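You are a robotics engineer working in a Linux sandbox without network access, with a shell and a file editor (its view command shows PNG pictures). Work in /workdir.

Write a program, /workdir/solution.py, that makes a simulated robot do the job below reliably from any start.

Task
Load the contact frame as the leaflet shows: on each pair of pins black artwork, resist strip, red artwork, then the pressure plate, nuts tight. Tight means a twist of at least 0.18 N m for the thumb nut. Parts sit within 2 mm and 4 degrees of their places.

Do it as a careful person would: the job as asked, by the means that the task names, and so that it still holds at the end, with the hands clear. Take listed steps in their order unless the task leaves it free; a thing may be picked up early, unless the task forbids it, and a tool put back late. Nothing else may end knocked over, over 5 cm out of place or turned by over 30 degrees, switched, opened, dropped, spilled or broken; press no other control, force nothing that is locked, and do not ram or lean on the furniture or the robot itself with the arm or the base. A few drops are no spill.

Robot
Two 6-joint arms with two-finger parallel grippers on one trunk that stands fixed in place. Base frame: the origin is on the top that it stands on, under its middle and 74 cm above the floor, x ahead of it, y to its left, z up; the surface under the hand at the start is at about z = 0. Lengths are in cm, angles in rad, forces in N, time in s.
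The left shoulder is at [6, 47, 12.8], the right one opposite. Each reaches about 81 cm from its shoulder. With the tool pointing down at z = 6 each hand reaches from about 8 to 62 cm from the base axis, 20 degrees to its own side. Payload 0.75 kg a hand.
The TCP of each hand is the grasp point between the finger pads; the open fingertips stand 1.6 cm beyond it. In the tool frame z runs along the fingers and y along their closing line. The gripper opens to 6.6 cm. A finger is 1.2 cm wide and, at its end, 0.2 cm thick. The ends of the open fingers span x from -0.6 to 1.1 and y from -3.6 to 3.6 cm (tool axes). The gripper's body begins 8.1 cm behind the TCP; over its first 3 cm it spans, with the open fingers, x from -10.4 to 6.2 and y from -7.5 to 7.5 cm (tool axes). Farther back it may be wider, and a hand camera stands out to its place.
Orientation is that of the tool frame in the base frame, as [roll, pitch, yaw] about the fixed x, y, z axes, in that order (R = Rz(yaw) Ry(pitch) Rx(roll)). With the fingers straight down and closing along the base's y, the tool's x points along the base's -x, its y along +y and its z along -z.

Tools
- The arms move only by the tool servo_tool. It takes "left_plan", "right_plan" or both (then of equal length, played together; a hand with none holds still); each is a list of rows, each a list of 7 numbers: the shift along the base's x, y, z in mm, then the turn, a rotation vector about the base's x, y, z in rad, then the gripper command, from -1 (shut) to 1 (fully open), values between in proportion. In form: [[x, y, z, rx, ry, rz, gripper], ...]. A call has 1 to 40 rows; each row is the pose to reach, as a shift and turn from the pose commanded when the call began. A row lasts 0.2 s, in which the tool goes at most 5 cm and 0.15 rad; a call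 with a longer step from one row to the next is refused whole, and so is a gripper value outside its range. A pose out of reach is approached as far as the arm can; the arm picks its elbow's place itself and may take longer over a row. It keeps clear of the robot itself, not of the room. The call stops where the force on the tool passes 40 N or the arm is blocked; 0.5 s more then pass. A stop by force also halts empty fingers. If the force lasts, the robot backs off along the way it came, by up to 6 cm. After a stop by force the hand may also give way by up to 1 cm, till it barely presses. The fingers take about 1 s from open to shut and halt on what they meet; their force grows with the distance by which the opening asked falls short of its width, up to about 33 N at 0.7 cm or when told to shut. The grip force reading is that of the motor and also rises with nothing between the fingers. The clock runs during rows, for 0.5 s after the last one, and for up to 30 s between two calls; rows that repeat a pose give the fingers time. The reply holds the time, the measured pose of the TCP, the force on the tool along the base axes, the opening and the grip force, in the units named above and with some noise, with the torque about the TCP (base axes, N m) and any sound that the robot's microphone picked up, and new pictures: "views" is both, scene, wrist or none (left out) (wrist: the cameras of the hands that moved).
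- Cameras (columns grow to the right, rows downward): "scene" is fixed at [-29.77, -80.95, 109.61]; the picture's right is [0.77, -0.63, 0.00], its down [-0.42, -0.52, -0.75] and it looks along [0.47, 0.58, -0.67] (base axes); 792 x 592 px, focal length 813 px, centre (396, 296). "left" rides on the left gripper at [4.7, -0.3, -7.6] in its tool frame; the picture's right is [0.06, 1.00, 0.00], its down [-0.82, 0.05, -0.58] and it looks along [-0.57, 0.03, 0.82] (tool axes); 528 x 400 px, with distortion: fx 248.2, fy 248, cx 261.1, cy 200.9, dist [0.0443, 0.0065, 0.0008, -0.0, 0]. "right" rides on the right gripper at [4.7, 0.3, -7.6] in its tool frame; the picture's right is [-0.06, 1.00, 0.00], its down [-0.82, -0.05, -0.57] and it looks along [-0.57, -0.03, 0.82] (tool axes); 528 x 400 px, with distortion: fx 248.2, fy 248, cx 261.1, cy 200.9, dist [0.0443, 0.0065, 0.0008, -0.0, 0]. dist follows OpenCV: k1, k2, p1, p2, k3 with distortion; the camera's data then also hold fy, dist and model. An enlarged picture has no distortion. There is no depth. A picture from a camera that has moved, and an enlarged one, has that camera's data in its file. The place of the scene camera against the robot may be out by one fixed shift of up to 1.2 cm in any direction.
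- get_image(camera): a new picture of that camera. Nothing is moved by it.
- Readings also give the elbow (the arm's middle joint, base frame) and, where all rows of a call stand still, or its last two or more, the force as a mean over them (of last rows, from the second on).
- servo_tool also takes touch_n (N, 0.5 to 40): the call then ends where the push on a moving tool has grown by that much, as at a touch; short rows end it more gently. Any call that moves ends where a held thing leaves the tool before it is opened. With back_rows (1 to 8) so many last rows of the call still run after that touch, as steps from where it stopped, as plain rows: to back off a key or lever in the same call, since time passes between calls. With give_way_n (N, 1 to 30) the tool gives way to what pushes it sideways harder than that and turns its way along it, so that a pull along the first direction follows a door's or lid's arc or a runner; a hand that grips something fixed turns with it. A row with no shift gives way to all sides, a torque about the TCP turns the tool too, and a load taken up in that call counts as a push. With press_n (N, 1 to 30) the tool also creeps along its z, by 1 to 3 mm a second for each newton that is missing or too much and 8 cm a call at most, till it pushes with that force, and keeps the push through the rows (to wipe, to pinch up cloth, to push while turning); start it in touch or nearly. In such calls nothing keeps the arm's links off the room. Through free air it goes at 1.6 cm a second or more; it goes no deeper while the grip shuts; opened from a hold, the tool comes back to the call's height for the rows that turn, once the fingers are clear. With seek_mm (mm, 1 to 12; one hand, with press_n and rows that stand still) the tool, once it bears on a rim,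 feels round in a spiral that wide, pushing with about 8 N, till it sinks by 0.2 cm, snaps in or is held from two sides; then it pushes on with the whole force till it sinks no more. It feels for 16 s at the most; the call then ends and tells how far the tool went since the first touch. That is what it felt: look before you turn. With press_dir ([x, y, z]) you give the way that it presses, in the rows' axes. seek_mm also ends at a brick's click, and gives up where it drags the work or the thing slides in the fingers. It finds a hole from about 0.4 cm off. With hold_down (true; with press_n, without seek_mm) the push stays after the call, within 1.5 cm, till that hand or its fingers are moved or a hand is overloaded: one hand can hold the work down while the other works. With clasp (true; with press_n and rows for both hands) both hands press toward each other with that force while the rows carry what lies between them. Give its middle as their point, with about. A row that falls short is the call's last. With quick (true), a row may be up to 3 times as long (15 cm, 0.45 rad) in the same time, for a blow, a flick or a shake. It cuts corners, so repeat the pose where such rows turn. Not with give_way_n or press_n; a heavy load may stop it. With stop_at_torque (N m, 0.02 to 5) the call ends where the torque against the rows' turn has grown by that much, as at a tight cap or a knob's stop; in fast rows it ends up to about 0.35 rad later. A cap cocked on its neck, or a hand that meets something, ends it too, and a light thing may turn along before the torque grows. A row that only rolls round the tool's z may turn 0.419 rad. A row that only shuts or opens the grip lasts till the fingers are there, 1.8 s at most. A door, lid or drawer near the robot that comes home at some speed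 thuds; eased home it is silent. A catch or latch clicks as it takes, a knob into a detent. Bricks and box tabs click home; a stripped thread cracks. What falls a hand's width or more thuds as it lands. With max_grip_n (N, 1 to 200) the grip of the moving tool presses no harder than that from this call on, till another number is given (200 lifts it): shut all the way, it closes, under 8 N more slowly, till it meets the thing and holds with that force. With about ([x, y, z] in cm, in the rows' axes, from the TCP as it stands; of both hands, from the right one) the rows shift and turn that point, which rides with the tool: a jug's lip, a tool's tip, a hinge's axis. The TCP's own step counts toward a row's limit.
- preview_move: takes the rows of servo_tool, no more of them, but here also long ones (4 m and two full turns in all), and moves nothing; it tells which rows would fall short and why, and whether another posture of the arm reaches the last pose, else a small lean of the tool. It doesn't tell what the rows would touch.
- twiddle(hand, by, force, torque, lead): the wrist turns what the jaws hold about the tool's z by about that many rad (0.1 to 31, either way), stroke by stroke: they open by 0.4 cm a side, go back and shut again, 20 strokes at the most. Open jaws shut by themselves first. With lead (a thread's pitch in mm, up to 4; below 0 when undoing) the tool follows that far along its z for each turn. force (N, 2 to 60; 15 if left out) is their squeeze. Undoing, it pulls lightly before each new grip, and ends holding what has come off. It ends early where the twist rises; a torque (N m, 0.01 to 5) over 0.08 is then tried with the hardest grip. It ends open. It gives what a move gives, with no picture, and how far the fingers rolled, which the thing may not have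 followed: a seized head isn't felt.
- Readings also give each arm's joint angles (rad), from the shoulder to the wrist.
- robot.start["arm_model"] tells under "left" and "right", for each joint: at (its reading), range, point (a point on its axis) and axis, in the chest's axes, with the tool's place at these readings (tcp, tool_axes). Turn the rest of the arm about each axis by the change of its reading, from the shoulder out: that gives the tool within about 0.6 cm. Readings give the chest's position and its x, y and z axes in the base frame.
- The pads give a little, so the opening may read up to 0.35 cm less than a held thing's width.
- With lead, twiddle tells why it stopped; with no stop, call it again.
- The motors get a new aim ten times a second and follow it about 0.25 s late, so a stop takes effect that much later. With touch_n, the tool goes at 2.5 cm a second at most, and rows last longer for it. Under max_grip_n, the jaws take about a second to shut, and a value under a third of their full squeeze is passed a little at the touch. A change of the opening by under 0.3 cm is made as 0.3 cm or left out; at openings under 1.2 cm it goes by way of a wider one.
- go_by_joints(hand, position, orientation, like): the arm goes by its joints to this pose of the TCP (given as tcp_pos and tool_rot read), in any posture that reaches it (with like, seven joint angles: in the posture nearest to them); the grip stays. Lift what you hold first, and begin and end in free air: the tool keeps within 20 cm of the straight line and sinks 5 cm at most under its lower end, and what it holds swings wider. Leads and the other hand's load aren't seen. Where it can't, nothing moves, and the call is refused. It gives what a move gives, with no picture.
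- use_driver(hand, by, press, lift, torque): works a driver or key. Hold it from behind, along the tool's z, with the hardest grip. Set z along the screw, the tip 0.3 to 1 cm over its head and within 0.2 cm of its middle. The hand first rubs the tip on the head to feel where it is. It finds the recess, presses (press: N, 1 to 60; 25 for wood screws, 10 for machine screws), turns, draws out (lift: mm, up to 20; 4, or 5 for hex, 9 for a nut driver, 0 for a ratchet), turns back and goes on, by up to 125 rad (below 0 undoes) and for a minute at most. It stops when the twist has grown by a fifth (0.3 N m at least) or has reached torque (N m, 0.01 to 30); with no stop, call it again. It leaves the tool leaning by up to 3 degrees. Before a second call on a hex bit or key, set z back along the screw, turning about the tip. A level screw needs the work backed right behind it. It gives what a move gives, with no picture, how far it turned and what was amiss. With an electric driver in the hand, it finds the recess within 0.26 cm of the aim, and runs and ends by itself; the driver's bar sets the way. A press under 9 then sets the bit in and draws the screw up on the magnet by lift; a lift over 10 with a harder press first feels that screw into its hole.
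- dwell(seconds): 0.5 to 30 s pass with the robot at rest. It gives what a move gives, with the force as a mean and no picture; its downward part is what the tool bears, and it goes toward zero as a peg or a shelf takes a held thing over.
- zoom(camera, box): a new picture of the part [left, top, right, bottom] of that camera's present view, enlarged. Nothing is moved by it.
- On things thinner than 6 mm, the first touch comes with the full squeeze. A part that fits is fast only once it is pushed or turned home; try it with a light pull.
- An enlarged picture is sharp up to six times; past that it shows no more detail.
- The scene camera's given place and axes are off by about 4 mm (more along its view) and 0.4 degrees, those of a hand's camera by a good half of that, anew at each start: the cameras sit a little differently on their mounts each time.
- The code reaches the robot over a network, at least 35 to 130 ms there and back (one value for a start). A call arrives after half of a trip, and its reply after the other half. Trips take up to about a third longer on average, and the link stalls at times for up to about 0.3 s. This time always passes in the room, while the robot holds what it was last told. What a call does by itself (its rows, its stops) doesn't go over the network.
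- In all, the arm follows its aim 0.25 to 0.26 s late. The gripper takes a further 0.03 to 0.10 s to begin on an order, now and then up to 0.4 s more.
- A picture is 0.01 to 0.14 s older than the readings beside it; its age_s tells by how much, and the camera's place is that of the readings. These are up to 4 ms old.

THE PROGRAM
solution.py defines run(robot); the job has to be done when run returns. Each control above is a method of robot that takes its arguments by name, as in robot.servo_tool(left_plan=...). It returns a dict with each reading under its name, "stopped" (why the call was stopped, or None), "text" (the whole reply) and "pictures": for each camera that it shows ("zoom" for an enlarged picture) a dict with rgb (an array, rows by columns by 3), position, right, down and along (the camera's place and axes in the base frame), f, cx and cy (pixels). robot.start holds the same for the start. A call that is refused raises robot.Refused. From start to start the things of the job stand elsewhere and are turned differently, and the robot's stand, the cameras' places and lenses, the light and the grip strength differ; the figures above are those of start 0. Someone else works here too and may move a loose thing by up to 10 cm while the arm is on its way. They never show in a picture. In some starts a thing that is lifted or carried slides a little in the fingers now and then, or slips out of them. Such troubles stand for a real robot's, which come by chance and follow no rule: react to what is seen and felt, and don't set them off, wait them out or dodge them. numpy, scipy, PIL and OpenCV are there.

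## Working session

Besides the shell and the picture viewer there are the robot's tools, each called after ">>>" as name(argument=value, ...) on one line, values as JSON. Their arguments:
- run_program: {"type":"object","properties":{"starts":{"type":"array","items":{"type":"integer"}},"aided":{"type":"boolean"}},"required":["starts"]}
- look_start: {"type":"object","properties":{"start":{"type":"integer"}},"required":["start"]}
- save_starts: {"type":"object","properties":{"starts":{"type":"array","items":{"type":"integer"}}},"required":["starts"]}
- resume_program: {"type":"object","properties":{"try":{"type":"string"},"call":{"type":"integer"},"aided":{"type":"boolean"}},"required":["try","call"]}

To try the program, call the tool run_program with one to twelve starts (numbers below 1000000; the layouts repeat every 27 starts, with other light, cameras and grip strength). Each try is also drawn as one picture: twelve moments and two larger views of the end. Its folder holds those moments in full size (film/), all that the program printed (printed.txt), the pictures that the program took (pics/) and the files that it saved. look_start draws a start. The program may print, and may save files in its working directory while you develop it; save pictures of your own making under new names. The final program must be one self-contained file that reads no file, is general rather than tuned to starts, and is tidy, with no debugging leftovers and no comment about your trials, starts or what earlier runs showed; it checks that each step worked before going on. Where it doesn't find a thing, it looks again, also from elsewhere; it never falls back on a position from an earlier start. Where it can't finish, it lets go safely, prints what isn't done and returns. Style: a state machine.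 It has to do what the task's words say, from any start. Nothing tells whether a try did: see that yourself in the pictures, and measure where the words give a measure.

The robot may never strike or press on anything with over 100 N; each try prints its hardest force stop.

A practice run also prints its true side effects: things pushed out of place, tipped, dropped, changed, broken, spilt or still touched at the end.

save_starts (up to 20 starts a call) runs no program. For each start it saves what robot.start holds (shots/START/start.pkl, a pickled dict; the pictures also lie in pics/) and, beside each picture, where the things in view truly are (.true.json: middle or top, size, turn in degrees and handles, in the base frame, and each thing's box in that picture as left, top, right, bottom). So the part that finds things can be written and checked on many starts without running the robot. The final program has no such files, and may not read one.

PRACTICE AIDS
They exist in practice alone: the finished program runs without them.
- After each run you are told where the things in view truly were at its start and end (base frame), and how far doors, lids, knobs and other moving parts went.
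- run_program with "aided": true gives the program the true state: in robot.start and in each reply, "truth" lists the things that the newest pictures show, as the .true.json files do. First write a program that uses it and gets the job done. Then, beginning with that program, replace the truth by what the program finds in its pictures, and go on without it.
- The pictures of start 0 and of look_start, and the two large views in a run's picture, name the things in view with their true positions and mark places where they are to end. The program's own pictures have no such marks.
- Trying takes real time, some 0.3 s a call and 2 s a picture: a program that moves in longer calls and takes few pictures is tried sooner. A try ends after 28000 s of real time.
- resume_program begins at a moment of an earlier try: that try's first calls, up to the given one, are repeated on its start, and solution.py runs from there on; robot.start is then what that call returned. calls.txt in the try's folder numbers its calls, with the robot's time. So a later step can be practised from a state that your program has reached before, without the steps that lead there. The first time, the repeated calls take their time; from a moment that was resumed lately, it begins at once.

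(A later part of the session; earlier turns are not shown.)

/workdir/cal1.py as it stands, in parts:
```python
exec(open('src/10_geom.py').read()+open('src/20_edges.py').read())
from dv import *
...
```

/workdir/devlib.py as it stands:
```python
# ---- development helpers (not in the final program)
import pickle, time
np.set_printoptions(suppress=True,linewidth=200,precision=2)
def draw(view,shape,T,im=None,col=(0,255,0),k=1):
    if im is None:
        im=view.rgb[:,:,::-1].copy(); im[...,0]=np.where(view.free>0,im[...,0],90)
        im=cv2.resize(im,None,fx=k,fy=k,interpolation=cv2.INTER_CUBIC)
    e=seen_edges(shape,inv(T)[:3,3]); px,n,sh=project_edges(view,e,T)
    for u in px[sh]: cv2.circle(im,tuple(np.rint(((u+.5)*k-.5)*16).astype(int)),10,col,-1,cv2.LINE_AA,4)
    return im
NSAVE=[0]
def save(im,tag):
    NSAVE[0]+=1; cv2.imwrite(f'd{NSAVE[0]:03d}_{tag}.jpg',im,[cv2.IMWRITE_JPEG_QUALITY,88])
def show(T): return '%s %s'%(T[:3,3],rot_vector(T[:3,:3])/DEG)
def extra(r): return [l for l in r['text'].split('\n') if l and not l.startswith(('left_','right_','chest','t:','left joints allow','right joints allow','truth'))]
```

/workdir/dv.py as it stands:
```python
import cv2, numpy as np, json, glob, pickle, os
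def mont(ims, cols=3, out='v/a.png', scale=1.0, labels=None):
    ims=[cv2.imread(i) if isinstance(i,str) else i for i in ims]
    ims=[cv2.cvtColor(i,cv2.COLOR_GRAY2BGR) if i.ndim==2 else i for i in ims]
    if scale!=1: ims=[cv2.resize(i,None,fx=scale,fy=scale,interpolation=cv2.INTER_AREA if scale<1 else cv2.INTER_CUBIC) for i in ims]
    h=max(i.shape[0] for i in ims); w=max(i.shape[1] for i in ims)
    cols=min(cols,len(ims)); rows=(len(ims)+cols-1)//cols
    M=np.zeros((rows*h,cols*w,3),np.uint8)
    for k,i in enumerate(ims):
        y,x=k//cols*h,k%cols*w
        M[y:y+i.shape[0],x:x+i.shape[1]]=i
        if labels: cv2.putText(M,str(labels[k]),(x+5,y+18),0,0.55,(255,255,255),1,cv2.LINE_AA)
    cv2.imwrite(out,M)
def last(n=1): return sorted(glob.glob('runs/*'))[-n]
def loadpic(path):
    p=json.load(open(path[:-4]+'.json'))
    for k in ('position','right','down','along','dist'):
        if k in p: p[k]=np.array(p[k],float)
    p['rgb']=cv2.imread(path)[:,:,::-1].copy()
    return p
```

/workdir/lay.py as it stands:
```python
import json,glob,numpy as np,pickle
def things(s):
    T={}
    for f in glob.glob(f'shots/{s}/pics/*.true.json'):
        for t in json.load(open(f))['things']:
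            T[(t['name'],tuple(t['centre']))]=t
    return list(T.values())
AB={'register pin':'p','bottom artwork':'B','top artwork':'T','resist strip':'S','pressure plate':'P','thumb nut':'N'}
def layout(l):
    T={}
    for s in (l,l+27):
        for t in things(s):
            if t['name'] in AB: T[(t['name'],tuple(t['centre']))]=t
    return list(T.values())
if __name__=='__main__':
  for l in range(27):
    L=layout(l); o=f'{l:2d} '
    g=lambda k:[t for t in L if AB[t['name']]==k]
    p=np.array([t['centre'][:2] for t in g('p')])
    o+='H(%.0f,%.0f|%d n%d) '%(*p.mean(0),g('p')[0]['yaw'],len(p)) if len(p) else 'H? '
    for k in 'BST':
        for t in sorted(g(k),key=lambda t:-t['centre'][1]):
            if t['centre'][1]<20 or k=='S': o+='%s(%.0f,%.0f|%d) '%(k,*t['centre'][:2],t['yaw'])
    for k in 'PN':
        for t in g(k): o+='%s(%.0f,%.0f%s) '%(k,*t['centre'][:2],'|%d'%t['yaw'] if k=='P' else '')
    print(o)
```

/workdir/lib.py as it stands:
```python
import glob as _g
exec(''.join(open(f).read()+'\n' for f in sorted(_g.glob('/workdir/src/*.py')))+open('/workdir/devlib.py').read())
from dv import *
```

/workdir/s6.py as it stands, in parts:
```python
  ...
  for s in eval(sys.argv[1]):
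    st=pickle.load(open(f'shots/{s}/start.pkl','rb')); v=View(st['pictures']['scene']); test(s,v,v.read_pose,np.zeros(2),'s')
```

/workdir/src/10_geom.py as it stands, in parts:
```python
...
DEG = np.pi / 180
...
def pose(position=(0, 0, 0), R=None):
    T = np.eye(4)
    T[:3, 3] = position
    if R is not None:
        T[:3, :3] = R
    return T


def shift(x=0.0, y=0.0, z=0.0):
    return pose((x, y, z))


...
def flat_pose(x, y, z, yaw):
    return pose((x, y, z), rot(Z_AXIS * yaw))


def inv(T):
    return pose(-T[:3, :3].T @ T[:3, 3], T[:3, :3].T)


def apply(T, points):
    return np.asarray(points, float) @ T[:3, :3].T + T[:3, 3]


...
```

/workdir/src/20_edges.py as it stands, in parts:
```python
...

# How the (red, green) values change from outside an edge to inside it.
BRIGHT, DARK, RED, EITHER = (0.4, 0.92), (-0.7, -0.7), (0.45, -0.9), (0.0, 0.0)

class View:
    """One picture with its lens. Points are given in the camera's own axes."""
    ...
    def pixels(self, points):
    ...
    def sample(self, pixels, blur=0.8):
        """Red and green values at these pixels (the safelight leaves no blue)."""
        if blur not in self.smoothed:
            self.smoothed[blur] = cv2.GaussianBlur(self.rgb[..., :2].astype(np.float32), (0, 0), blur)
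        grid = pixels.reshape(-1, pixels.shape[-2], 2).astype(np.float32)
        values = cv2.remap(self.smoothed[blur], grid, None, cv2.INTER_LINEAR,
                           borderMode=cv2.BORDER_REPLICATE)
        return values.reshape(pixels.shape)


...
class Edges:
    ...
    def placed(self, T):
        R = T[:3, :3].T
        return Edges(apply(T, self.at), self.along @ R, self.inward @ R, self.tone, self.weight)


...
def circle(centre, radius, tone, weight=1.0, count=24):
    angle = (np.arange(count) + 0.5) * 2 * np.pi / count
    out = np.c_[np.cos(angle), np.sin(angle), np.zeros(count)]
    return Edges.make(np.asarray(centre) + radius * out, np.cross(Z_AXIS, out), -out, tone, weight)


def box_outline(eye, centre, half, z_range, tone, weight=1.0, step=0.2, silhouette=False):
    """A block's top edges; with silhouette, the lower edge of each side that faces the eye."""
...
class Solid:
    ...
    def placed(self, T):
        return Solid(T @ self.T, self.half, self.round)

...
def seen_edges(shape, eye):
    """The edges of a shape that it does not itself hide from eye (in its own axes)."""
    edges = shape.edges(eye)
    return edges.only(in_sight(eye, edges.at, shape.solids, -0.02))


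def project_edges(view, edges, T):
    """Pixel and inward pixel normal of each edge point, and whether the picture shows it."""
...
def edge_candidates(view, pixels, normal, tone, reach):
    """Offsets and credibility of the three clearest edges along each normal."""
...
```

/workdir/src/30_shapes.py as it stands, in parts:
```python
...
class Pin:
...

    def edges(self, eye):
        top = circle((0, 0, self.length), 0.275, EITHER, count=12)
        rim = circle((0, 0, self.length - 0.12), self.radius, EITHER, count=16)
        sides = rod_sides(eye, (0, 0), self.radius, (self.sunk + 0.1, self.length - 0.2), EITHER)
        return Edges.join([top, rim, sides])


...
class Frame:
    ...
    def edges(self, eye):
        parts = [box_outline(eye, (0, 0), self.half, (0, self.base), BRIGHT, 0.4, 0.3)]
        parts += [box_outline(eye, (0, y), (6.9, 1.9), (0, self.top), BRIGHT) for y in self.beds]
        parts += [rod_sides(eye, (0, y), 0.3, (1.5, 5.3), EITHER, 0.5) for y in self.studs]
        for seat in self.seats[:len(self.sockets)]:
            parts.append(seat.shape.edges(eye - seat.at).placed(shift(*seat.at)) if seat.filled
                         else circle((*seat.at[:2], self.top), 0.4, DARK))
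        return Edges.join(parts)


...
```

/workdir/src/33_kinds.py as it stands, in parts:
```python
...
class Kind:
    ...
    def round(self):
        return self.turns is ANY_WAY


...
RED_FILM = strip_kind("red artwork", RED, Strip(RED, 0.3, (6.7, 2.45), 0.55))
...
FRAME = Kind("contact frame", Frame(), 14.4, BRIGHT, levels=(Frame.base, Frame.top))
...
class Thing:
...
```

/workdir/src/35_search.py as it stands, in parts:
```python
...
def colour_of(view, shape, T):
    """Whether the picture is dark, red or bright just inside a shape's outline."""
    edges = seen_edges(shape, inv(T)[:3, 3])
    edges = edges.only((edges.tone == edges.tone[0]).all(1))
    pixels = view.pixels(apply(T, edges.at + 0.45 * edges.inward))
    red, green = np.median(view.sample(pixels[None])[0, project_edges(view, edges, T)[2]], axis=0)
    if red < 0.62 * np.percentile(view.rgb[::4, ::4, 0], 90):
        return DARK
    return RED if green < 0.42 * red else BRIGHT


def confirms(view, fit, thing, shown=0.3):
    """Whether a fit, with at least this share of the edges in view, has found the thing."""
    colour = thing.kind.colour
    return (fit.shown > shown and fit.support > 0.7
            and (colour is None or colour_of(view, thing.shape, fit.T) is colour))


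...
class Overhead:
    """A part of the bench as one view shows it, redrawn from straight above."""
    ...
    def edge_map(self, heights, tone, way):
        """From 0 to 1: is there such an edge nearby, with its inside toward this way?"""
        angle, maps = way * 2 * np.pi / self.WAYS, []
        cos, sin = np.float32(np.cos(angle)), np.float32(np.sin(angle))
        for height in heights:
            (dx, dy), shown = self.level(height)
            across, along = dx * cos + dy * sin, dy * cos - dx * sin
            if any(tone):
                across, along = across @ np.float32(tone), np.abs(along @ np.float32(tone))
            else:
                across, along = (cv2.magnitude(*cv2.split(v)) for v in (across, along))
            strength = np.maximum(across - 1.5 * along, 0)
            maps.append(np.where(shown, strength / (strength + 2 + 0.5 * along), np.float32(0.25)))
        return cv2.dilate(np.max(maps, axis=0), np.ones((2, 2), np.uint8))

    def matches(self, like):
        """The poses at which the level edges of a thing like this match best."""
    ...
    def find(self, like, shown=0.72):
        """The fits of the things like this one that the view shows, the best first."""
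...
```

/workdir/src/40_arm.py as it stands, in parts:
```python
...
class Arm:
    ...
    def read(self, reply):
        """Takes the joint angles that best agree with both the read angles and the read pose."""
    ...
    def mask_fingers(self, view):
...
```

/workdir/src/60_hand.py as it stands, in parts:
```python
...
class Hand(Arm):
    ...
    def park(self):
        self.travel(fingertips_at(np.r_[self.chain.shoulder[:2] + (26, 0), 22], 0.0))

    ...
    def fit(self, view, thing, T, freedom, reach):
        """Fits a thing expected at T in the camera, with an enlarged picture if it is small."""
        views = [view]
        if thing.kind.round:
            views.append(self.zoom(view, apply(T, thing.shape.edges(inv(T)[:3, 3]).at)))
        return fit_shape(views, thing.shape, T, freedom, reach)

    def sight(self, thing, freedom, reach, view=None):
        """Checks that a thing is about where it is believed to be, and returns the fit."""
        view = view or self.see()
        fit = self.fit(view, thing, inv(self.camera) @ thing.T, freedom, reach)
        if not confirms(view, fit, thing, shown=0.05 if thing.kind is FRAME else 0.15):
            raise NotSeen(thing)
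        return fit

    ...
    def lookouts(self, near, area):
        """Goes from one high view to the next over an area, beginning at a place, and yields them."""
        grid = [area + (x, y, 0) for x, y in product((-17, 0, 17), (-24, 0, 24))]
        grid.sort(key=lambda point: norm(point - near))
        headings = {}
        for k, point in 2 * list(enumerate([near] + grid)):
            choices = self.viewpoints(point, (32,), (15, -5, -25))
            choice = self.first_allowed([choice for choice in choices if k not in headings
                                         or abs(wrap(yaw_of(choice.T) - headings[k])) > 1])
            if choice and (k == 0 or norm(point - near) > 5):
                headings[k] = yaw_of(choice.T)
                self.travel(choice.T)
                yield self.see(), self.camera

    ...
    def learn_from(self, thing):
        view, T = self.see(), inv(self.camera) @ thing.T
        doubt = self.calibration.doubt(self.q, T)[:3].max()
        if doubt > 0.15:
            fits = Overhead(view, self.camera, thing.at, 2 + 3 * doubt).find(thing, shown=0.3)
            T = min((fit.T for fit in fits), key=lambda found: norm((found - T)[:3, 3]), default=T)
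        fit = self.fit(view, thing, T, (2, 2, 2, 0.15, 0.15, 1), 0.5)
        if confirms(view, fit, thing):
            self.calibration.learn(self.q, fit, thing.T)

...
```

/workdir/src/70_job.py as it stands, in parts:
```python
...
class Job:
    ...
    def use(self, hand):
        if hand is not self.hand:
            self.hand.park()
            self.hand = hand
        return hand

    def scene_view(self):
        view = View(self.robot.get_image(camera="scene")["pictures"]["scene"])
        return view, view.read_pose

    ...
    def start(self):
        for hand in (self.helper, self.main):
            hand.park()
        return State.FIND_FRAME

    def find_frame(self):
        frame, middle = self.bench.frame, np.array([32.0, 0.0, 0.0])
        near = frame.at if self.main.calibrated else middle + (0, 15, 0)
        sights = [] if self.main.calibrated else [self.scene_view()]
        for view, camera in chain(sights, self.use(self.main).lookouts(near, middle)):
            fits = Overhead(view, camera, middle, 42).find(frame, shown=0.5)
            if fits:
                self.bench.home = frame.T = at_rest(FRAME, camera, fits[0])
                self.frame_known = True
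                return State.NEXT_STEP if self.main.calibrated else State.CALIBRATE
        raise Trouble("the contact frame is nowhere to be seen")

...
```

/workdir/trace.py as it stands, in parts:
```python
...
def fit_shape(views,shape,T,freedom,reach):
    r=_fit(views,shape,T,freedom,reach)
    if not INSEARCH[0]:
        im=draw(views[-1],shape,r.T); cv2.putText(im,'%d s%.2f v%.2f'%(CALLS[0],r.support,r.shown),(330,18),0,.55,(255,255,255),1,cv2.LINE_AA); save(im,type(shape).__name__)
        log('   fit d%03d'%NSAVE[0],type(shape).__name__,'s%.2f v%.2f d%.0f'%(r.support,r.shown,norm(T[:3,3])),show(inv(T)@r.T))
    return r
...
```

```bash
cd /workdir; cat >> lib.py <<'E'
import json,os
def runpics(run):
    """call number -> View of a run's pictures"""
    d=sorted(_g.glob('/workdir/runs/'+run))[-1]; cs=[int(l.split()[0]) for l in open(d+'/calls.txt') if l.split() and l.split()[-1] in('get_image','zoom')]
    al=sorted([f for f in _g.glob(d+'/pics/*.png') if '/000_' not in f],key=lambda f:int(os.path.basename(f).split('_')[0]))
    return dict(zip(cs,al))
def loadview(f):
    p=json.load(open(f[:-4]+'.json')); p['rgb']=cv2.imread(f)[:,:,::-1].copy(); return View(p)
def maskv(v,side,opening,mount=None):
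    class A: pass
    a=A(); a.FINGER=Arm.FINGER; a.opening=opening; a.calibration=A()
    s=1 if side=='left' else -1
    a.calibration.mount=pose((4.7,-.3*s,-7.6),Rotation.from_matrix(np.c_[[.06*s,1,0],[-.82,.05*s,-.58],[-.57,.03*s,.82]]).as_matrix())
    return Arm.mask_fingers(a,v)
E
cat > t4.py <<'E'
from lib import *
P=runpics('041_start1')
for c in [c for c in P if 520<c<575]:
    v=maskv(loadview(P[c]),'right',6.6); C=v.read_pose
    O=Overhead(v,C,(45.7,-6.3),10); like=Thing(RED_FILM,flat_pose(45.7,-6.3,1.4,81*DEG)); o=''
    for T in O.matches(like):
        f=fit_shape([v],like.shape,inv(C)@T,RED_FILM.play,.6)
        o+=' | %s s%.2f v%.2f sp%.2f %s'%((C@f.T)[:3,3].round(1),f.support,f.shown,f.spread,colour_of(v,like.shape,f.T))
    print(c,os.path.basename(P[c]),o)
E
python3 t4.py
```

```text
522 566_right.png  | [47.4 -7.1  1.9] s0.84 v1.00 sp0.03 (0.45, -0.9) | [47.9 -4.7  1.3] s0.56 v1.00 sp0.05 (0.45, -0.9) | [46.9 -9.6  2.3] s0.63 v0.98 sp0.04 (0.45, -0.9)
531 575_right.png  | [46.7 -7.   1.3] s0.94 v0.93 sp0.02 (0.45, -0.9) | [46.5 -9.2  1.2] s0.62 v0.81 sp0.03 (0.45, -0.9) | [47.2 -4.4  0.9] s0.63 v0.82 sp0.04 (0.45, -0.9)
535 579_right.png 
539 583_right.png  | [45.7 -7.   0.4] s0.43 v1.00 sp0.04 (0.45, -0.9)
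543 588_right.png  | [46.3 -7.1  1.2] s0.64 v0.88 sp0.04 (0.45, -0.9) | [46.7 -4.6  0.9] s0.58 v0.74 sp0.04 (0.45, -0.9) | [46.  -9.5  0.9] s0.53 v0.87 sp0.03 (0.45, -0.9)
547 592_right.png  | [46.3 -7.   1.2] s0.64 v1.00 sp0.03 (0.45, -0.9) | [46.6 -4.6  0.9] s0.59 v0.70 sp0.05 (0.45, -0.9) | [45.9 -9.6  0.9] s0.52 v1.00 sp0.03 (0.45, -0.9)
551 596_right.png  | [46.7 -7.   1.5] s0.94 v1.00 sp0.02 (0.45, -0.9) | [46.5 -9.4  1.2] s0.56 v1.00 sp0.03 (0.45, -0.9) | [47.3 -4.8  0.5] s0.54 v1.00 sp0.03 (0.45, -0.9)
555 600_right.png  | [46.7 -6.8  1. ] s0.88 v0.79 sp0.02 (0.45, -0.9) | [46.3 -9.2  1. ] s0.67 v0.63 sp0.07 (0.45, -0.9) | [47.  -4.3  0.8] s0.47 v1.00 sp0.03 (0.45, -0.9)
560 605_right.png  | [46.5 -7.   1. ] s0.84 v0.79 sp0.02 (0.45, -0.9) | [46.2 -9.2  1.1] s0.69 v0.64 sp0.09 (0.45, -0.9)
566 611_right.png  | [46.5 -6.1  0.7] s0.72 v1.00 sp0.02 (0.45, -0.9) | [46.2 -8.9  1.2] s0.60 v0.82 sp0.03 (0.45, -0.9)
573 618_right.png 
```

```bash
cd /workdir; cat > t5.py <<'E'
from lib import *
P=runpics('041_start1'); ims=[]
for c,side,at in [(584,'left',(45.7,-6.3,81)),(587,'left',(45.7,-6.3,81)),(471,'left',(40.1,41.2,90)),(535,'right',(45.7,-6.3,81)),(543,'right',(45.7,-6.3,81)),(573,'right',(45.7,-6.3,81))]:
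    v=maskv(loadview(P[c]),side,6.6); C=v.read_pose; sh=RED_FILM.shape
    best=max((fit_shape([v],sh,inv(C)@flat_pose(at[0]+dx,at[1]+dy,1.4,at[2]*DEG),RED_FILM.play,.8) for dx in(-1,0,1) for dy in(-1,0,1)),key=lambda f:f.support)
    T=best.T; e=seen_edges(sh,inv(T)[:3,3]); px,n,s=project_edges(v,e,T); off,cr=edge_candidates(v,px[s],n[s],e.tone[s],3.)
    im=cv2.resize(v.rgb[:,:,::-1],None,fx=2,fy=2,interpolation=cv2.INTER_CUBIC)
    sup=(cr*(abs(off)<1.3)).max(1)
    for u,k,o,cc in zip(px[s],sup,off[:,0],cr[:,0]): cv2.circle(im,tuple(np.rint((u+.5)*2-.5).astype(int)),2,(0,255,0) if k>.7 else (255,255,0) if cc>.7 else (255,0,0),-1)
    m=np.rint(px[s].mean(0)*2).astype(int); x0=np.clip(m[0]-210,0,1056-420); y0=np.clip(m[1]-210,0,800-420); ims.append(im[y0:y0+420,x0:x0+420]); print(c,best.support)
cv2.imwrite('v/a.png',np.vstack([np.hstack(ims[:3]),np.hstack(ims[3:])]))
E
python3 t5.py
```

```text
584 0.7822106794015825
587 0.6871700829696775
471 0.7895227961081576
535 0.41321517878543057
543 0.6450828103471302
573 0.4928284080854363
```

View /workdir/v/a.png

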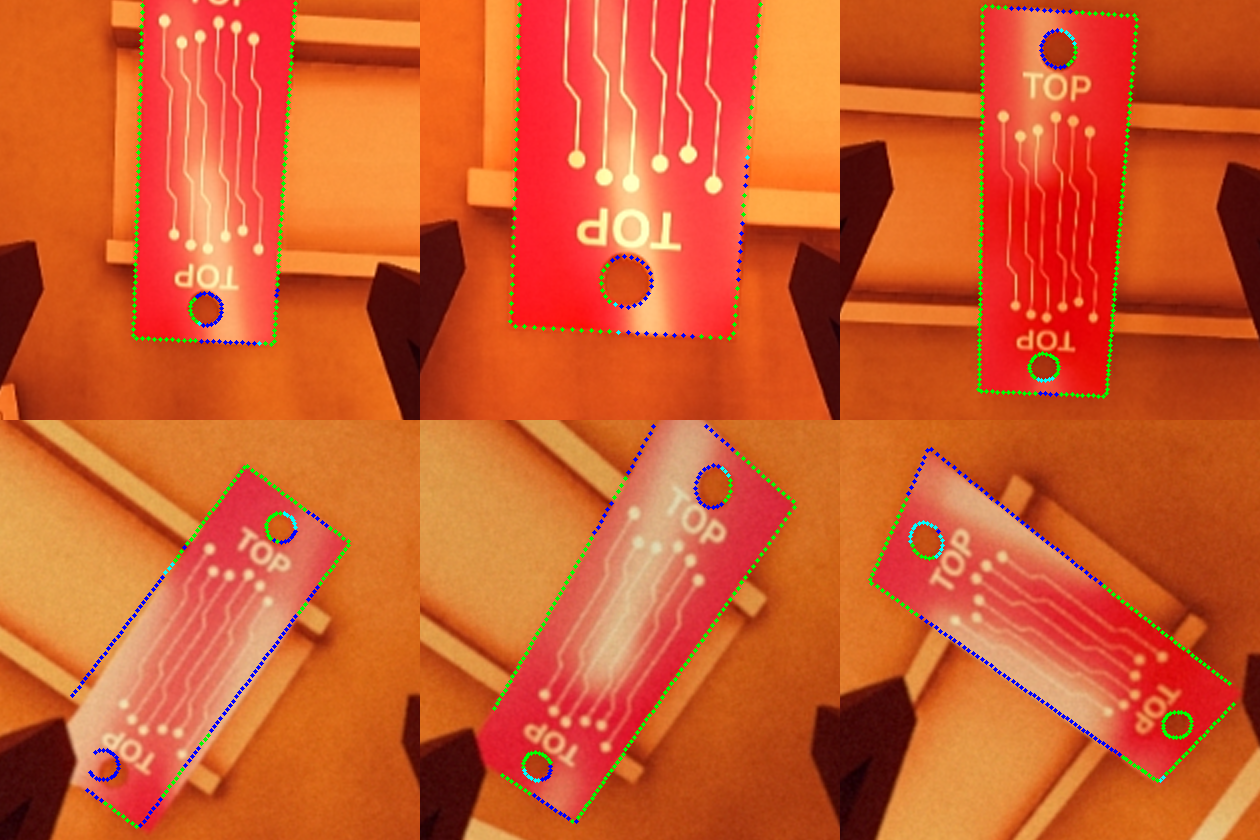

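```bash
cd /workdir; cat > t6.py <<'E'
from lib import *
from lay import layout,AB
import json
# colour inside/outside the red strips in the start pictures
for s in range(0,40,2):
    st=pickle.load(open(f'shots/{s}/start.pkl','rb')); o='%2d '%s
    for cam in('scene','left'):
        v=View(st['pictures'][cam]); C=v.read_pose
        if cam=='left': maskv(v,'left',6.6)
        O=Overhead(v,C,(31,19),40)
        fs=O.find(Thing(RED_FILM,np.eye(4)),.5)
        if fs:
            T=fs[0].T; e=box_outline(np.zeros(3),(0,0),(6.7,2.45),(0,.3),RED); px,n,sh=project_edges(v,e,T)
            g=lambda d: np.median([v.rgb[int(round(p[1])),int(round(p[0]))] for p in np.clip(v.pixels(apply(T,e.at+d*e.inward))[sh],0,v.size-1)],0).astype(int)
            o+=' %s in%s out%s p95%s'%(cam,g(.4),g(-.5),np.percentile(v.rgb.reshape(-1,3),97,axis=0).astype(int))
    print(o)
E
python3 t6.py
```

```text
 0  scene in[237  23  29] out[198  74  22] p95[252 179  91] left in[212  15  17] out[163  54  15] p95[223 166  85]
 2  scene in[246  27  41] out[219  93  27] p95[255 187  96] left in[253  31  41] out[227  87  30] p95[255 228 118]
 4  scene in[251  26  38] out[206  82  28] p95[255 198 103] left in[232  17  18] out[174  63  21] p95[248 178  84]
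 6  scene in[241  35  47] out[218  88  27] p95[255 195 107] left in[242  25  39] out[200  76  23] p95[254 223 152]
 8  scene in[254  54  71] out[237 109  28] p95[255 237 160] left in[252  52  67] out[232  98  30] p95[255 255 189]
10  scene in[245  47  66] out[226 103  28] p95[255 219 140] left in[245  43  58] out[226  98  24] p95[251 223 153]
12  scene in[235  23  18] out[193  61  21] p95[255 176  88] left in[249  21  25] out[202  70  20] p95[255 186  92]
14  scene in[253  20  21] out[192  61  20] p95[255 172  86] left in[223  14  14] out[171  54  15] p95[237 161  84]
16  scene in[231  19  30] out[187  64  20] p95[248 159  80] left in[225  15  13] out[181  58  16] p95[235 166  87]
18  scene in[252  25  37] out[215  82  26] p95[255 183  89] left in[195   9   5] out[154  51  14] p95[208 138  65]
20  scene in[254  46  68] out[244 111  29] p95[255 235 147] left in[253  35  53] out[232  95  26] p95[255 239 148]
22  scene in[235  34  43] out[213  83  26] p95[255 198 108] left in[249  28  43] out[211  81  26] p95[255 211 134]
24  scene in[245  32  52] out[210  83  22] p95[255 195 108] left in[250  29  44] out[220  88  23] p95[255 203 119]
26  scene in[232  29  41] out[216  91  26] p95[255 183  95] left in[229  18  28] out[187  75  25] p95[241 193 106]
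28  scene in[245  51  60] out[233 102  29] p95[255 244 174] left in[251  53  67] out[233 105  27] p95[255 250 181]
30  scene in[230  32  47] out[204  85  24] p95[243 186 103] left in[252  29  44] out[214  82  24] p95[255 225 140]
32  scene in[242  32  40] out[214  87  26] p95[255 209 121] left in[248  33  43] out[210  80  25] p95[255 225 138]
34  scene in[236  44  59] out[221 105  31] p95[251 211 130] left in[253  35  49] out[236  98  29] p95[255 253 180]
36  scene in[249  21  12] out[192  63  21] p95[255 193  95] left in[223  16  16] out[174  63  20] p95[236 197 112]
38  scene in[249  31  45] out[223  89  28] p95[255 190 100] left in[252  25  33] out[213  72  21] p95[255 189 100]
```

```bash
cd /workdir; python3 - <<'E'
import re
def sub(f,a,b,n=1):
    s=open(f).read(); assert s.count(a)>=1,(f,a); open(f,'w').write(s.replace(a,b) if n==0 else s.replace(a,b,n))
f='src/20_edges.py'
sub(f,'''# How the (red, green) values change from outside an edge to inside it.
BRIGHT, DARK, RED, EITHER = (0.4, 0.92), (-0.7, -0.7), (0.45, -0.9), (0.0, 0.0)''','''# How (red, green, blue) change from outside an edge to inside it, under the safelight.
BRIGHT, DARK, RED, EITHER = (0.4, 0.9, 0.15), (-0.7, -0.7, 0.0), (0.25, -0.62, 0.75), (0.0, 0.0, 0.0)''')
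sub(f,'''        """Red and green values at these pixels (the safelight leaves no blue)."""
''','''        """The smoothed colours at these pixels."""
''')
sub(f,'self.rgb[..., :2].astype','self.rgb.astype')
sub(f,'return values.reshape(pixels.shape)','return values.reshape(*pixels.shape[:-1], 3)')
f='src/35_search.py'
sub(f,'''    red, green = np.median(''','''    red, green, blue = np.median(''')
sub(f,'return RED if green < 0.42 * red else BRIGHT','return RED if green < 0.62 * red and blue > 0.55 * green else BRIGHT')
sub(f,'''(cv2.magnitude(*cv2.split(v)) for v in (across, along))''','''(np.sqrt((v * v) @ np.ones(3, np.float32)) for v in (across, along))''')
f='src/30_shapes.py'
sub(f,'''        parts += [box_outline(eye, (0, y), (6.9, 1.9), (0, self.top), BRIGHT) for y in self.beds]
''','''        for y in self.beds:
            stack = [seat for seat in self.seats if seat.filled and seat.at[:2] == (0, y)]
            parts.append(stack[-1].shape.outline(eye, 0.3).placed(shift(*stack[-1].at)) if stack
                         else box_outline(eye, (0, y), (6.9, 1.9), (0, self.top), BRIGHT))
''')
sub(f,'''    def edges(self, eye):
        parts = [box_outline(eye, (0, 0), self.face, (0, self.top), self.tone)]
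''','''    def outline(self, eye, weight=1.0):
        return box_outline(eye, (0, 0), self.face, (0, self.top), self.tone, weight)

    def edges(self, eye):
        parts = [self.outline(eye)]
''')
f='src/60_hand.py'
sub(f,'if not confirms(view, fit, thing, shown=0.05 if thing.kind is FRAME else 0.15):','if fit.support < 0.6 or fit.shown < (0.05 if thing.kind is FRAME else 0.15):')
sub(f,'Overhead(view, self.camera, thing.at, 2 + 3 * doubt)','Overhead(view, self.camera, thing.at, thing.kind.size + 2 + 3 * doubt)')
sub(f,'''        headings = {}
''','''        headings, self.grip = {}, 1.0
''')
f='src/70_job.py'
sub(f,'''        sights = [] if self.main.calibrated else [self.scene_view()]
        for view, camera in chain(sights, self.use(self.main).lookouts(near, middle)):''','''        self.hand.park()
        lookouts = [] if self.hand.load else self.use(self.main).lookouts(near, middle)
        for view, camera in chain([self.scene_view()], lookouts):''')
sub(f,'''        for hand in (self.helper, self.main):
            hand.park()
''','''        self.helper.park()
''')
E
python3 t4.py; python3 s6.py h | cut -c1-150; ./mk.sh devlib.py trace.py
```

```text
522 566_right.png  | [47.4 -7.   2. ] s0.93 v1.00 sp0.03 (0.25, -0.62, 0.75)
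531 575_right.png  | [46.7 -7.   1.3] s0.93 v0.93 sp0.02 (0.25, -0.62, 0.75) | [47.1 -4.4  1.1] s0.58 v0.81 sp0.04 (0.25, -0.62, 0.75) | [46.5 -9.2  1. ] s0.56 v0.85 sp0.07 (0.25, -0.62, 0.75)
535 579_right.png  | [45.9 -7.1  0.6] s0.91 v0.90 sp0.02 (0.25, -0.62, 0.75)
539 583_right.png  | [45.6 -6.9  0.6] s0.89 v1.00 sp0.02 (0.25, -0.62, 0.75)
543 588_right.png  | [46.4 -7.   1.1] s0.92 v0.89 sp0.03 (0.25, -0.62, 0.75) | [46.7 -4.7  0.8] s0.60 v0.77 sp0.04 (0.25, -0.62, 0.75)
547 592_right.png  | [46.2 -7.   1.1] s0.92 v1.00 sp0.02 (0.25, -0.62, 0.75) | [46.6 -4.6  0.7] s0.67 v0.71 sp0.05 (0.25, -0.62, 0.75)
551 596_right.png  | [46.7 -7.   1.5] s0.92 v1.00 sp0.02 (0.25, -0.62, 0.75) | [47.3 -4.8  0.6] s0.50 v1.00 sp0.04 (0.25, -0.62, 0.75) | [46.7 -8.8  0.9] s0.51 v1.00 sp0.03 (0.25, -0.62, 0.75)
555 600_right.png  | [46.6 -6.8  1. ] s0.93 v0.80 sp0.02 (0.25, -0.62, 0.75) | [46.3 -9.2  1.2] s0.67 v0.64 sp0.08 (0.25, -0.62, 0.75) | [47.  -4.3  0.9] s0.48 v1.00 sp0.03 (0.25, -0.62, 0.75)
560 605_right.png  | [46.6 -6.7  0.9] s0.93 v0.82 sp0.02 (0.25, -0.62, 0.75) | [46.2 -9.   1. ] s0.68 v0.65 sp0.09 (0.25, -0.62, 0.75)
566 611_right.png  | [46.6 -6.8  1.1] s0.88 v0.97 sp0.02 (0.25, -0.62, 0.75) | [46.1 -8.4  0.4] s0.59 v0.87 sp0.03 (0.25, -0.62, 0.75)
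573 618_right.png  | [46.4 -6.7  1.3] s0.89 v0.98 sp0.02 (0.25, -0.62, 0.75)
 5   0 P 2.5s
 5  60 BTTP 2.2s
 5 120  !S[30. 24.  2.] z2.2 !S[31. 13.  1.] PppppF 2.2s
 5 240 BSTN 1.9s
 5 300 BSTN !N[66. 18.  0.]  2.0s
20   0 BPL(54,15) !L[67.  2.  0.] (67,2) 2.0s
20  60 STTP 2.1s
20 120  !S[30. 24.  2.] z2.0 !S[31. 13.  1.] PppppF 2.1s
20 240 BSN 1.8s
20 300 BSTN 1.9s
22   0 P 2.0s
22  60 STPNL(55,24) 2.1s
22 120  !S[31. 22.  2.] z1.9 !S[31. 12.  1.] PppppF 2.1s
22 240 N 1.7s
22 300 BSTN 1.9s
1798 solution.py
```

>>> run_program(starts=[1,3], aided=true)

```text
start 1: the program ran to its end; ended at 1213 s after 1525 calls; force stops 0; side effects: none; picture: runs/042_start1/film.png
truly, at the start (base frame, cm): register pin middle [23.0, 50.1, 2.1], turned 76.0 degrees; register pin middle [22.0, 46.2, 2.1], turned 76.0 degrees; register pin middle [21.1, 42.3, 2.1], turned 76.0 degrees; register pin middle [20.1, 38.4, 2.1], turned 76.0 degrees; bottom artwork middle [32.6, 41.4, 1.6], turned 0.0 degrees; resist strip middle [48.6, 41.5, 1.5], turned 0.0 degrees; top artwork middle [40.6, 41.4, 1.6], turned 0.0 degrees; bottom artwork middle [38.1, -4.8, 1.6], turned -8.0 degrees; resist strip middle [30.2, -3.6, 1.5], turned -8.0 degrees; top artwork middle [46.0, -6.0, 1.6], turned -8.0 degrees; pressure plate middle [46.1, 19.2, 1.7], turned -90.0 degrees; thumb nut middle [34.1, -15.4, 0.8], turned -124.0 degrees; thumb nut middle [16.7, -3.8, 0.8], turned 78.0 degrees; leaflet middle [59.9, -51.0, 13.3], turned -90.0 degrees; spacer sleeve middle [42.5, -33.0, 1.6], turned 90.0 degrees; spacer sleeve middle [36.5, -33.0, 1.6], turned 90.0 degrees
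truly, at the end (base frame, cm): register pin middle [36.6, 24.0, 2.9], turned 9.0 degrees; register pin middle [25.4, 24.0, 2.9], turned 13.0 degrees; register pin middle [36.6, 14.0, 2.9], turned 34.0 degrees; register pin middle [25.4, 14.0, 2.9], turned 34.0 degrees; bottom artwork middle [31.0, 13.9, 2.6], turned -90.0 degrees; resist strip middle [31.0, 23.9, 2.8], turned -90.0 degrees; top artwork middle [31.1, 13.9, 3.1], turned 90.0 degrees; bottom artwork middle [31.0, 24.0, 2.6], turned -90.0 degrees; resist strip middle [31.0, 13.9, 2.8], turned -90.0 degrees; top artwork middle [31.1, 23.9, 3.1], turned -90.0 degrees; pressure plate middle [30.9, 19.0, 4.9], turned 90.0 degrees; thumb nut middle [19.7, 19.5, 0.8], turned 89.0 degrees; thumb nut middle [31.0, 9.0, 5.4], turned 42.0 degrees; artwork rest middle [40.6, 41.4, 0.7], turned -90.0 degrees; spacer sleeve middle [30.5, -33.0, 1.6], turned 90.0 degrees; register pin holder middle [21.8, 44.3, 0.7], turned -104.0 degrees
PLACE: the left hand stopped: stopped in row 3 (left hand): the held thing left the tool; the commanded pose is now the measured one
PASS_ON: the right hand is held off [18.8 15.8  1.7]
PASS_ON: the right hand is held off [18.8 15.8  2. ]
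PASS_ON: the right hand is held off [18.8 17.8  2.1]
PICK: the thumb nut at [18.6 18.7  0. ] cannot be reached
RECOVER: the right hand cannot reach [19.1 18.   9.3]
RECOVER: the right hand cannot reach [19.1 18.   9.3]
RECOVER: the right hand cannot reach [19.1 18.   9.4]
RECOVER: the right hand cannot reach [19.1 18.   9.4]
RECOVER: the right hand cannot reach [19.1 18.   9.5]
Not done: a thumb nut is not in its place; the nuts are not tight.
cpu 165

start 3: the program ran to its end; ended at 1368 s after 1209 calls; force stops 0; side effects: none; picture: runs/042_start3/film.png
truly, at the start (base frame, cm): register pin middle [18.6, 36.6, 2.1], turned 90.0 degrees; register pin middle [18.6, 32.6, 2.1], turned 90.0 degrees; register pin middle [18.5, 28.6, 2.1], turned 90.0 degrees; register pin middle [18.5, 24.6, 2.1], turned 90.0 degrees; bottom artwork middle [32.5, 43.4, 1.6], turned 2.0 degrees; resist strip middle [48.5, 44.1, 1.5], turned 2.0 degrees; top artwork middle [40.5, 43.8, 1.6], turned 2.0 degrees; bottom artwork middle [40.1, -6.0, 1.6], turned 5.0 degrees; resist strip middle [32.1, -6.7, 1.5], turned 5.0 degrees; top artwork middle [48.1, -5.3, 1.6], turned 5.0 degrees; pressure plate middle [46.4, 16.5, 1.7], turned -85.0 degrees; thumb nut middle [24.7, -15.3, 0.8], turned 8.0 degrees; thumb nut middle [14.9, 16.2, 0.8], turned -157.0 degrees; leaflet middle [59.9, -51.0, 13.3], turned -90.0 degrees; spacer sleeve middle [42.5, -33.0, 1.6], turned 90.0 degrees; spacer sleeve middle [36.5, -33.0, 1.6], turned 90.0 degrees
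truly, at the end (base frame, cm): register pin middle [40.3, 24.0, 2.9], turned 109.0 degrees; register pin middle [29.4, 26.9, 2.9], turned 109.0 degrees; register pin middle [37.6, 14.3, 2.9], turned 131.0 degrees; register pin middle [26.8, 17.3, 2.9], turned 109.0 degrees; bottom artwork middle [32.2, 15.8, 2.6], turned 75.0 degrees; resist strip middle [34.9, 25.4, 2.8], turned 75.0 degrees; top artwork middle [32.3, 15.8, 3.1], turned 74.0 degrees; bottom artwork middle [34.8, 25.4, 2.6], turned -105.0 degrees; resist strip middle [32.3, 15.8, 2.8], turned -106.0 degrees; top artwork middle [34.9, 25.4, 3.0], turned -105.0 degrees; pressure plate middle [33.5, 20.7, 4.9], turned 75.0 degrees; thumb nut middle [36.1, 30.3, 4.8], turned 139.0 degrees; thumb nut middle [30.9, 11.0, 4.8], turned 26.0 degrees; artwork rest middle [40.5, 43.8, 0.7], turned -88.0 degrees; spacer sleeve middle [30.5, -33.0, 1.6], turned 90.0 degrees; spacer sleeve middle [36.5, -33.0, 1.6], turned 90.0 degrees
PICK: the resist strip at [29.9  8.4  0. ] cannot be reached
CHECK: the resist strip sits [-0.04 -0.08 -0.57] cm off its place
CHECK: the resist strip sits [ 0.06  0.07 -0.6 ] cm off its place
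CHECK: the resist strip sits [-0.11  0.06 -0.62] cm off its place
PICK: the left hand is held off [30.  12.9  4.2]
CHECK: the resist strip sits [-0.08  0.02 -0.52] cm off its place
SCREW: the left hand stopped: stopped in row 1 (left hand): the held thing left the tool; the commanded pose is now the measured one
SCREW: the left hand stopped: stopped in row 2 (left hand): the held thing left the tool; the commanded pose is now the measured one
SCREW: the contact frame is not seen at [31.6 18.5  0. ]
SCREW: the left hand stopped: stopped in row 2 (left hand): the held thing left the tool; the commanded pose is now the measured one
SCREW: the contact frame is not seen at [32.3 18.8  0. ]
SCREW: the left hand stopped: stopped in row 2 (left hand): the held thing left the tool; the commanded pose is now the measured one
SCREW: the contact frame is not seen at [32.8 19.3  0. ]
SCREW: the left hand stopped: stopped in row 2 (left hand): the held thing left the tool; the commanded pose is now the measured one
SCREW: the contact frame is not seen at [33.5 19.4  0. ]
Not done: the nuts are not tight.
cpu 39
```

```bash
cd /workdir; L=runs/042_start3/log.txt; n=$(grep -n "FIND_PART.*resist" $L | head -1 | cut -d: -f1); grep -n "things" $L | grep resist | cut -c1-200 | head; tail -n +$n $L | grep -v "settle\|first_allowed\|things " | cut -c1-170 | head -75
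```

```text
27:[61]    things resist strip(49.2,43.2,1.40|-88)
32:[68]    things resist strip(32.1,23.6,0.19|-2) resist strip(29.9,8.4,0.00|-0)
168:[314]    things resist strip(31.5,13.4,1.40|-0)
192:[357]    things resist strip(49.2,43.2,1.40|-88) resist strip(31.6,13.2,1.87|-0)
216:[410]    things resist strip(49.2,43.2,1.40|-88) resist strip(31.5,13.2,1.88|-1)
240:[464]    things resist strip(49.2,43.2,1.40|-88) resist strip(31.2,13.0,1.85|-2)
250:[484]    things resist strip(32.5,-7.4,1.40|-85) resist strip(31.3,13.0,1.40|-2)
[308] FIND_PART t=302 left ('resist strip', (0, -5.0, 2.6999999999999997)) 
[308] PICK t=302 left ('resist strip', (0, -5.0, 2.6999999999999997)) resist strip(29.9,8.4,0.00|-0)
[308] RECOVER t=302 left ('resist strip', (0, -5.0, 2.6999999999999997)) resist strip(29.9,8.4,0.00|-0)
[308] TROUBLE the resist strip at [29.9  8.4  0. ] cannot be reached
[309] FIND_PART t=304 left ('resist strip', (0, -5.0, 2.6999999999999997)) 
[314] PICK t=312 left ('resist strip', (0, -5.0, 2.6999999999999997)) resist strip(31.5,13.4,1.40|-0)
[318]    fit d055 Strip s0.81 v1.00 d18 [-0.03 -0.12  0.63] [-4.33 -1.76  0.09]
[321]    fit d056 Strip s0.73 v1.00 d12 [-0.04 -0.04  0.05] [0.72 1.1  0.01]
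[326]    set_fingers (0, 15.0) -> 4.93 tips[29.4  13.09  1.75]
[331]    fit d057 Strip s0.60 v0.91 d10 [0.01 0.09 0.16] [-0.21 -0.71  1.01]
[331] PLACE t=331 left ('resist strip', (0, -5.0, 2.6999999999999997)) 
[337]    fit d058 Frame s0.81 v0.23 d21 [ 0.01  0.05 -0.02] [-0.11  0.4   0.07]
[340]    fit d059 Strip s0.72 v0.90 d10 [ 0.05 -0.01  0.06] [ 4.3  -0.81  0.34]
[340]    fit d060 Frame s0.90 v0.12 d16 [-0.05  0.1   0.05] [0.08 0.06 0.08]
[344]    dip 0.70 mark[[-5.68, -4.92, 3.98], [5.52, -4.88, 3.88]]
[346]    fit d061 Strip s0.71 v0.90 d10 [ 0.   -0.09 -0.04] [ 0.15  0.55 -1.09]
[348]    set_fingers (6.2,) -> 6.22 tips[29.47 13.21  2.99]
[349] CHECK t=344 left ('resist strip', (0, -5.0, 2.6999999999999997)) 
[351]    fit d062 Strip s0.76 v1.00 d14 [-0.04 -0.08 -0.57] [ 2.18 -2.35  0.09]
[351] RECOVER t=345 left ('resist strip', (0, -5.0, 2.6999999999999997)) 
[351] TROUBLE the resist strip sits [-0.04 -0.08 -0.57] cm off its place
[352] FIND_PART t=347 left ('resist strip', (0, -5.0, 2.6999999999999997)) 
[357] PICK t=351 left ('resist strip', (0, -5.0, 2.6999999999999997)) resist strip(31.6,13.2,1.87|-0)
[361]    fit d063 Strip s0.83 v1.00 d17 [ 0.03 -0.09  0.21] [14.56  0.19 -0.02]
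[364]    fit d064 Strip s0.78 v1.00 d12 [-0.14  0.09 -0.09] [-3.12  0.36 -0.11]
[377]    set_fingers (0, 15.0) -> 4.93 tips[28.94 13.11  1.72]
[382]    fit d065 Strip s0.66 v0.91 d10 [ 0.24 -0.01  0.05] [0.7  0.41 0.98]
[382] PLACE t=373 left ('resist strip', (0, -5.0, 2.6999999999999997)) 
[387]    fit d066 Frame s0.84 v0.23 d21 [-0.06 -0.11  0.01] [ 0.24  0.11 -0.5 ]
[390]    fit d067 Strip s0.72 v0.91 d10 [0.12 0.01 0.01] [-0.95  0.05  0.03]
[390]    fit d068 Frame s0.88 v0.13 d16 [-0.01  0.07  0.05] [ 0.   -0.01  0.06]
[397]    dip 0.82 mark[[-5.73, -4.88, 4.06], [5.47, -4.88, 3.9]]
[399]    fit d069 Strip s0.77 v0.91 d10 [-0.01  0.   -0.01] [-0.42  0.11 -0.01]
[401]    set_fingers (6.2,) -> 6.22 tips[29.1  13.29  2.85]
[402] CHECK t=389 left ('resist strip', (0, -5.0, 2.6999999999999997)) 
[404]    fit d070 Strip s0.79 v1.00 d14 [ 0.06  0.07 -0.6 ] [-6.43 -0.39 -0.12]
[404] RECOVER t=390 left ('resist strip', (0, -5.0, 2.6999999999999997)) 
[404] TROUBLE the resist strip sits [ 0.06  0.07 -0.6 ] cm off its place
[405] FIND_PART t=392 left ('resist strip', (0, -5.0, 2.6999999999999997)) 
[410] PICK t=396 left ('resist strip', (0, -5.0, 2.6999999999999997)) resist strip(31.5,13.2,1.88|-1)
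[415]    fit d071 Strip s0.82 v1.00 d17 [ 0.03 -0.13  0.18] [15.69  1.05 -0.03]
[418]    fit d072 Strip s0.75 v1.00 d12 [-0.07  0.09 -0.1 ] [-0.05 -0.36  0.05]
[429]    set_fingers (0, 15.0) -> 4.9 tips[29.05 12.99  2.  ]
[434]    fit d073 Strip s0.75 v0.91 d11 [ 0.15 -0.01 -0.01] [-0.85  0.21  0.72]
[434] PLACE t=416 left ('resist strip', (0, -5.0, 2.6999999999999997)) 
[440]    fit d074 Frame s0.85 v0.24 d22 [-0.15 -0.18 -0.05] [-0.    0.1  -0.78]
[443]    fit d075 Strip s0.71 v0.91 d11 [-0. -0. -0.] [ 0.33 -0.03 -0.  ]
[443]    fit d076 Frame s0.84 v0.17 d16 [-0.02  0.11  0.03] [-0.07 -0.   -0.01]
[450]    dip 0.63 mark[[-5.59, -4.87, 4.23], [5.6, -4.82, 4.08]]
[452]    fit d077 Strip s0.73 v0.91 d11 [ 0.1  -0.02 -0.01] [ 3.27 -0.08  0.01]
[455]    set_fingers (6.2,) -> 6.22 tips[29.02 13.02  3.3 ]
[456] CHECK t=433 left ('resist strip', (0, -5.0, 2.6999999999999997)) 
[458]    fit d078 Strip s0.80 v1.00 d14 [-0.11  0.06 -0.62] [-2.22 -2.14  0.02]
[458] RECOVER t=434 left ('resist strip', (0, -5.0, 2.6999999999999997)) 
[458] TROUBLE the resist strip sits [-0.11  0.06 -0.62] cm off its place
[459] FIND_PART t=436 left ('resist strip', (0, -5.0, 2.6999999999999997)) 
[464] PICK t=440 left ('resist strip', (0, -5.0, 2.6999999999999997)) resist strip(31.2,13.0,1.85|-2)
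[468]    fit d079 Strip s0.81 v1.00 d17 [ 0.04 -0.1   0.22] [15.38  0.19  0.05]
[471]    fit d080 Strip s0.71 v1.00 d12 [-0.06  0.07 -0.17] [ 0.53  0.06 -0.02]
[477] RECOVER t=451 left ('resist strip', (0, -5.0, 2.6999999999999997)) resist strip(31.2,13.0,1.93|-2)
[477] TROUBLE the left hand is held off [30.  12.9  4.2]
[479] FIND_PART t=454 left ('resist strip', (0, -5.0, 2.6999999999999997)) 
[484] PICK t=461 left ('resist strip', (0, -5.0, 2.6999999999999997)) resist strip(31.3,13.0,1.40|-2)
[488]    fit d081 Strip s0.81 v1.00 d18 [-0.05  0.08  0.67] [-7.69 -0.04 -0.02]
[491]    fit d082 Strip s0.76 v1.00 d12 [-0.   -0.04 -0.04] [-0.68 -0.4  -0.  ]
[499]    set_fingers (0, 15.0) -> 4.9 tips[29.31 12.96  1.84]
[504]    fit d083 Strip s0.70 v0.91 d11 [-0.1   0.09  0.14] [-2.47  0.52  0.14]
[504] PLACE t=481 left ('resist strip', (0, -5.0, 2.6999999999999997)) 
[510]    fit d084 Frame s0.81 v0.23 d21 [-0.02  0.   -0.05] [0.1  0.15 0.02]
[513]    fit d085 Strip s0.69 v0.91 d10 [0.05 0.01 0.05] [-2.29  0.01 -0.01]
[513]    fit d086 Frame s0.89 v0.16 d17 [ 0.06 -0.01  0.04] [-0.23 -0.07  0.04]
[515]    dip 0.73 mark[[-5.62, -5.03, 4.2], [5.58, -5.01, 4.12]]
[517]    fit d087 Strip s0.77 v0.91 d10 [0.08 0.01 0.1 ] [-3.07 -0.07 -0.05]
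[520]    set_fingers (6.2,) -> 6.08 tips[29.56 13.13  2.78]
[521] CHECK t=494 left ('resist strip', (0, -5.0, 2.6999999999999997)) 
```

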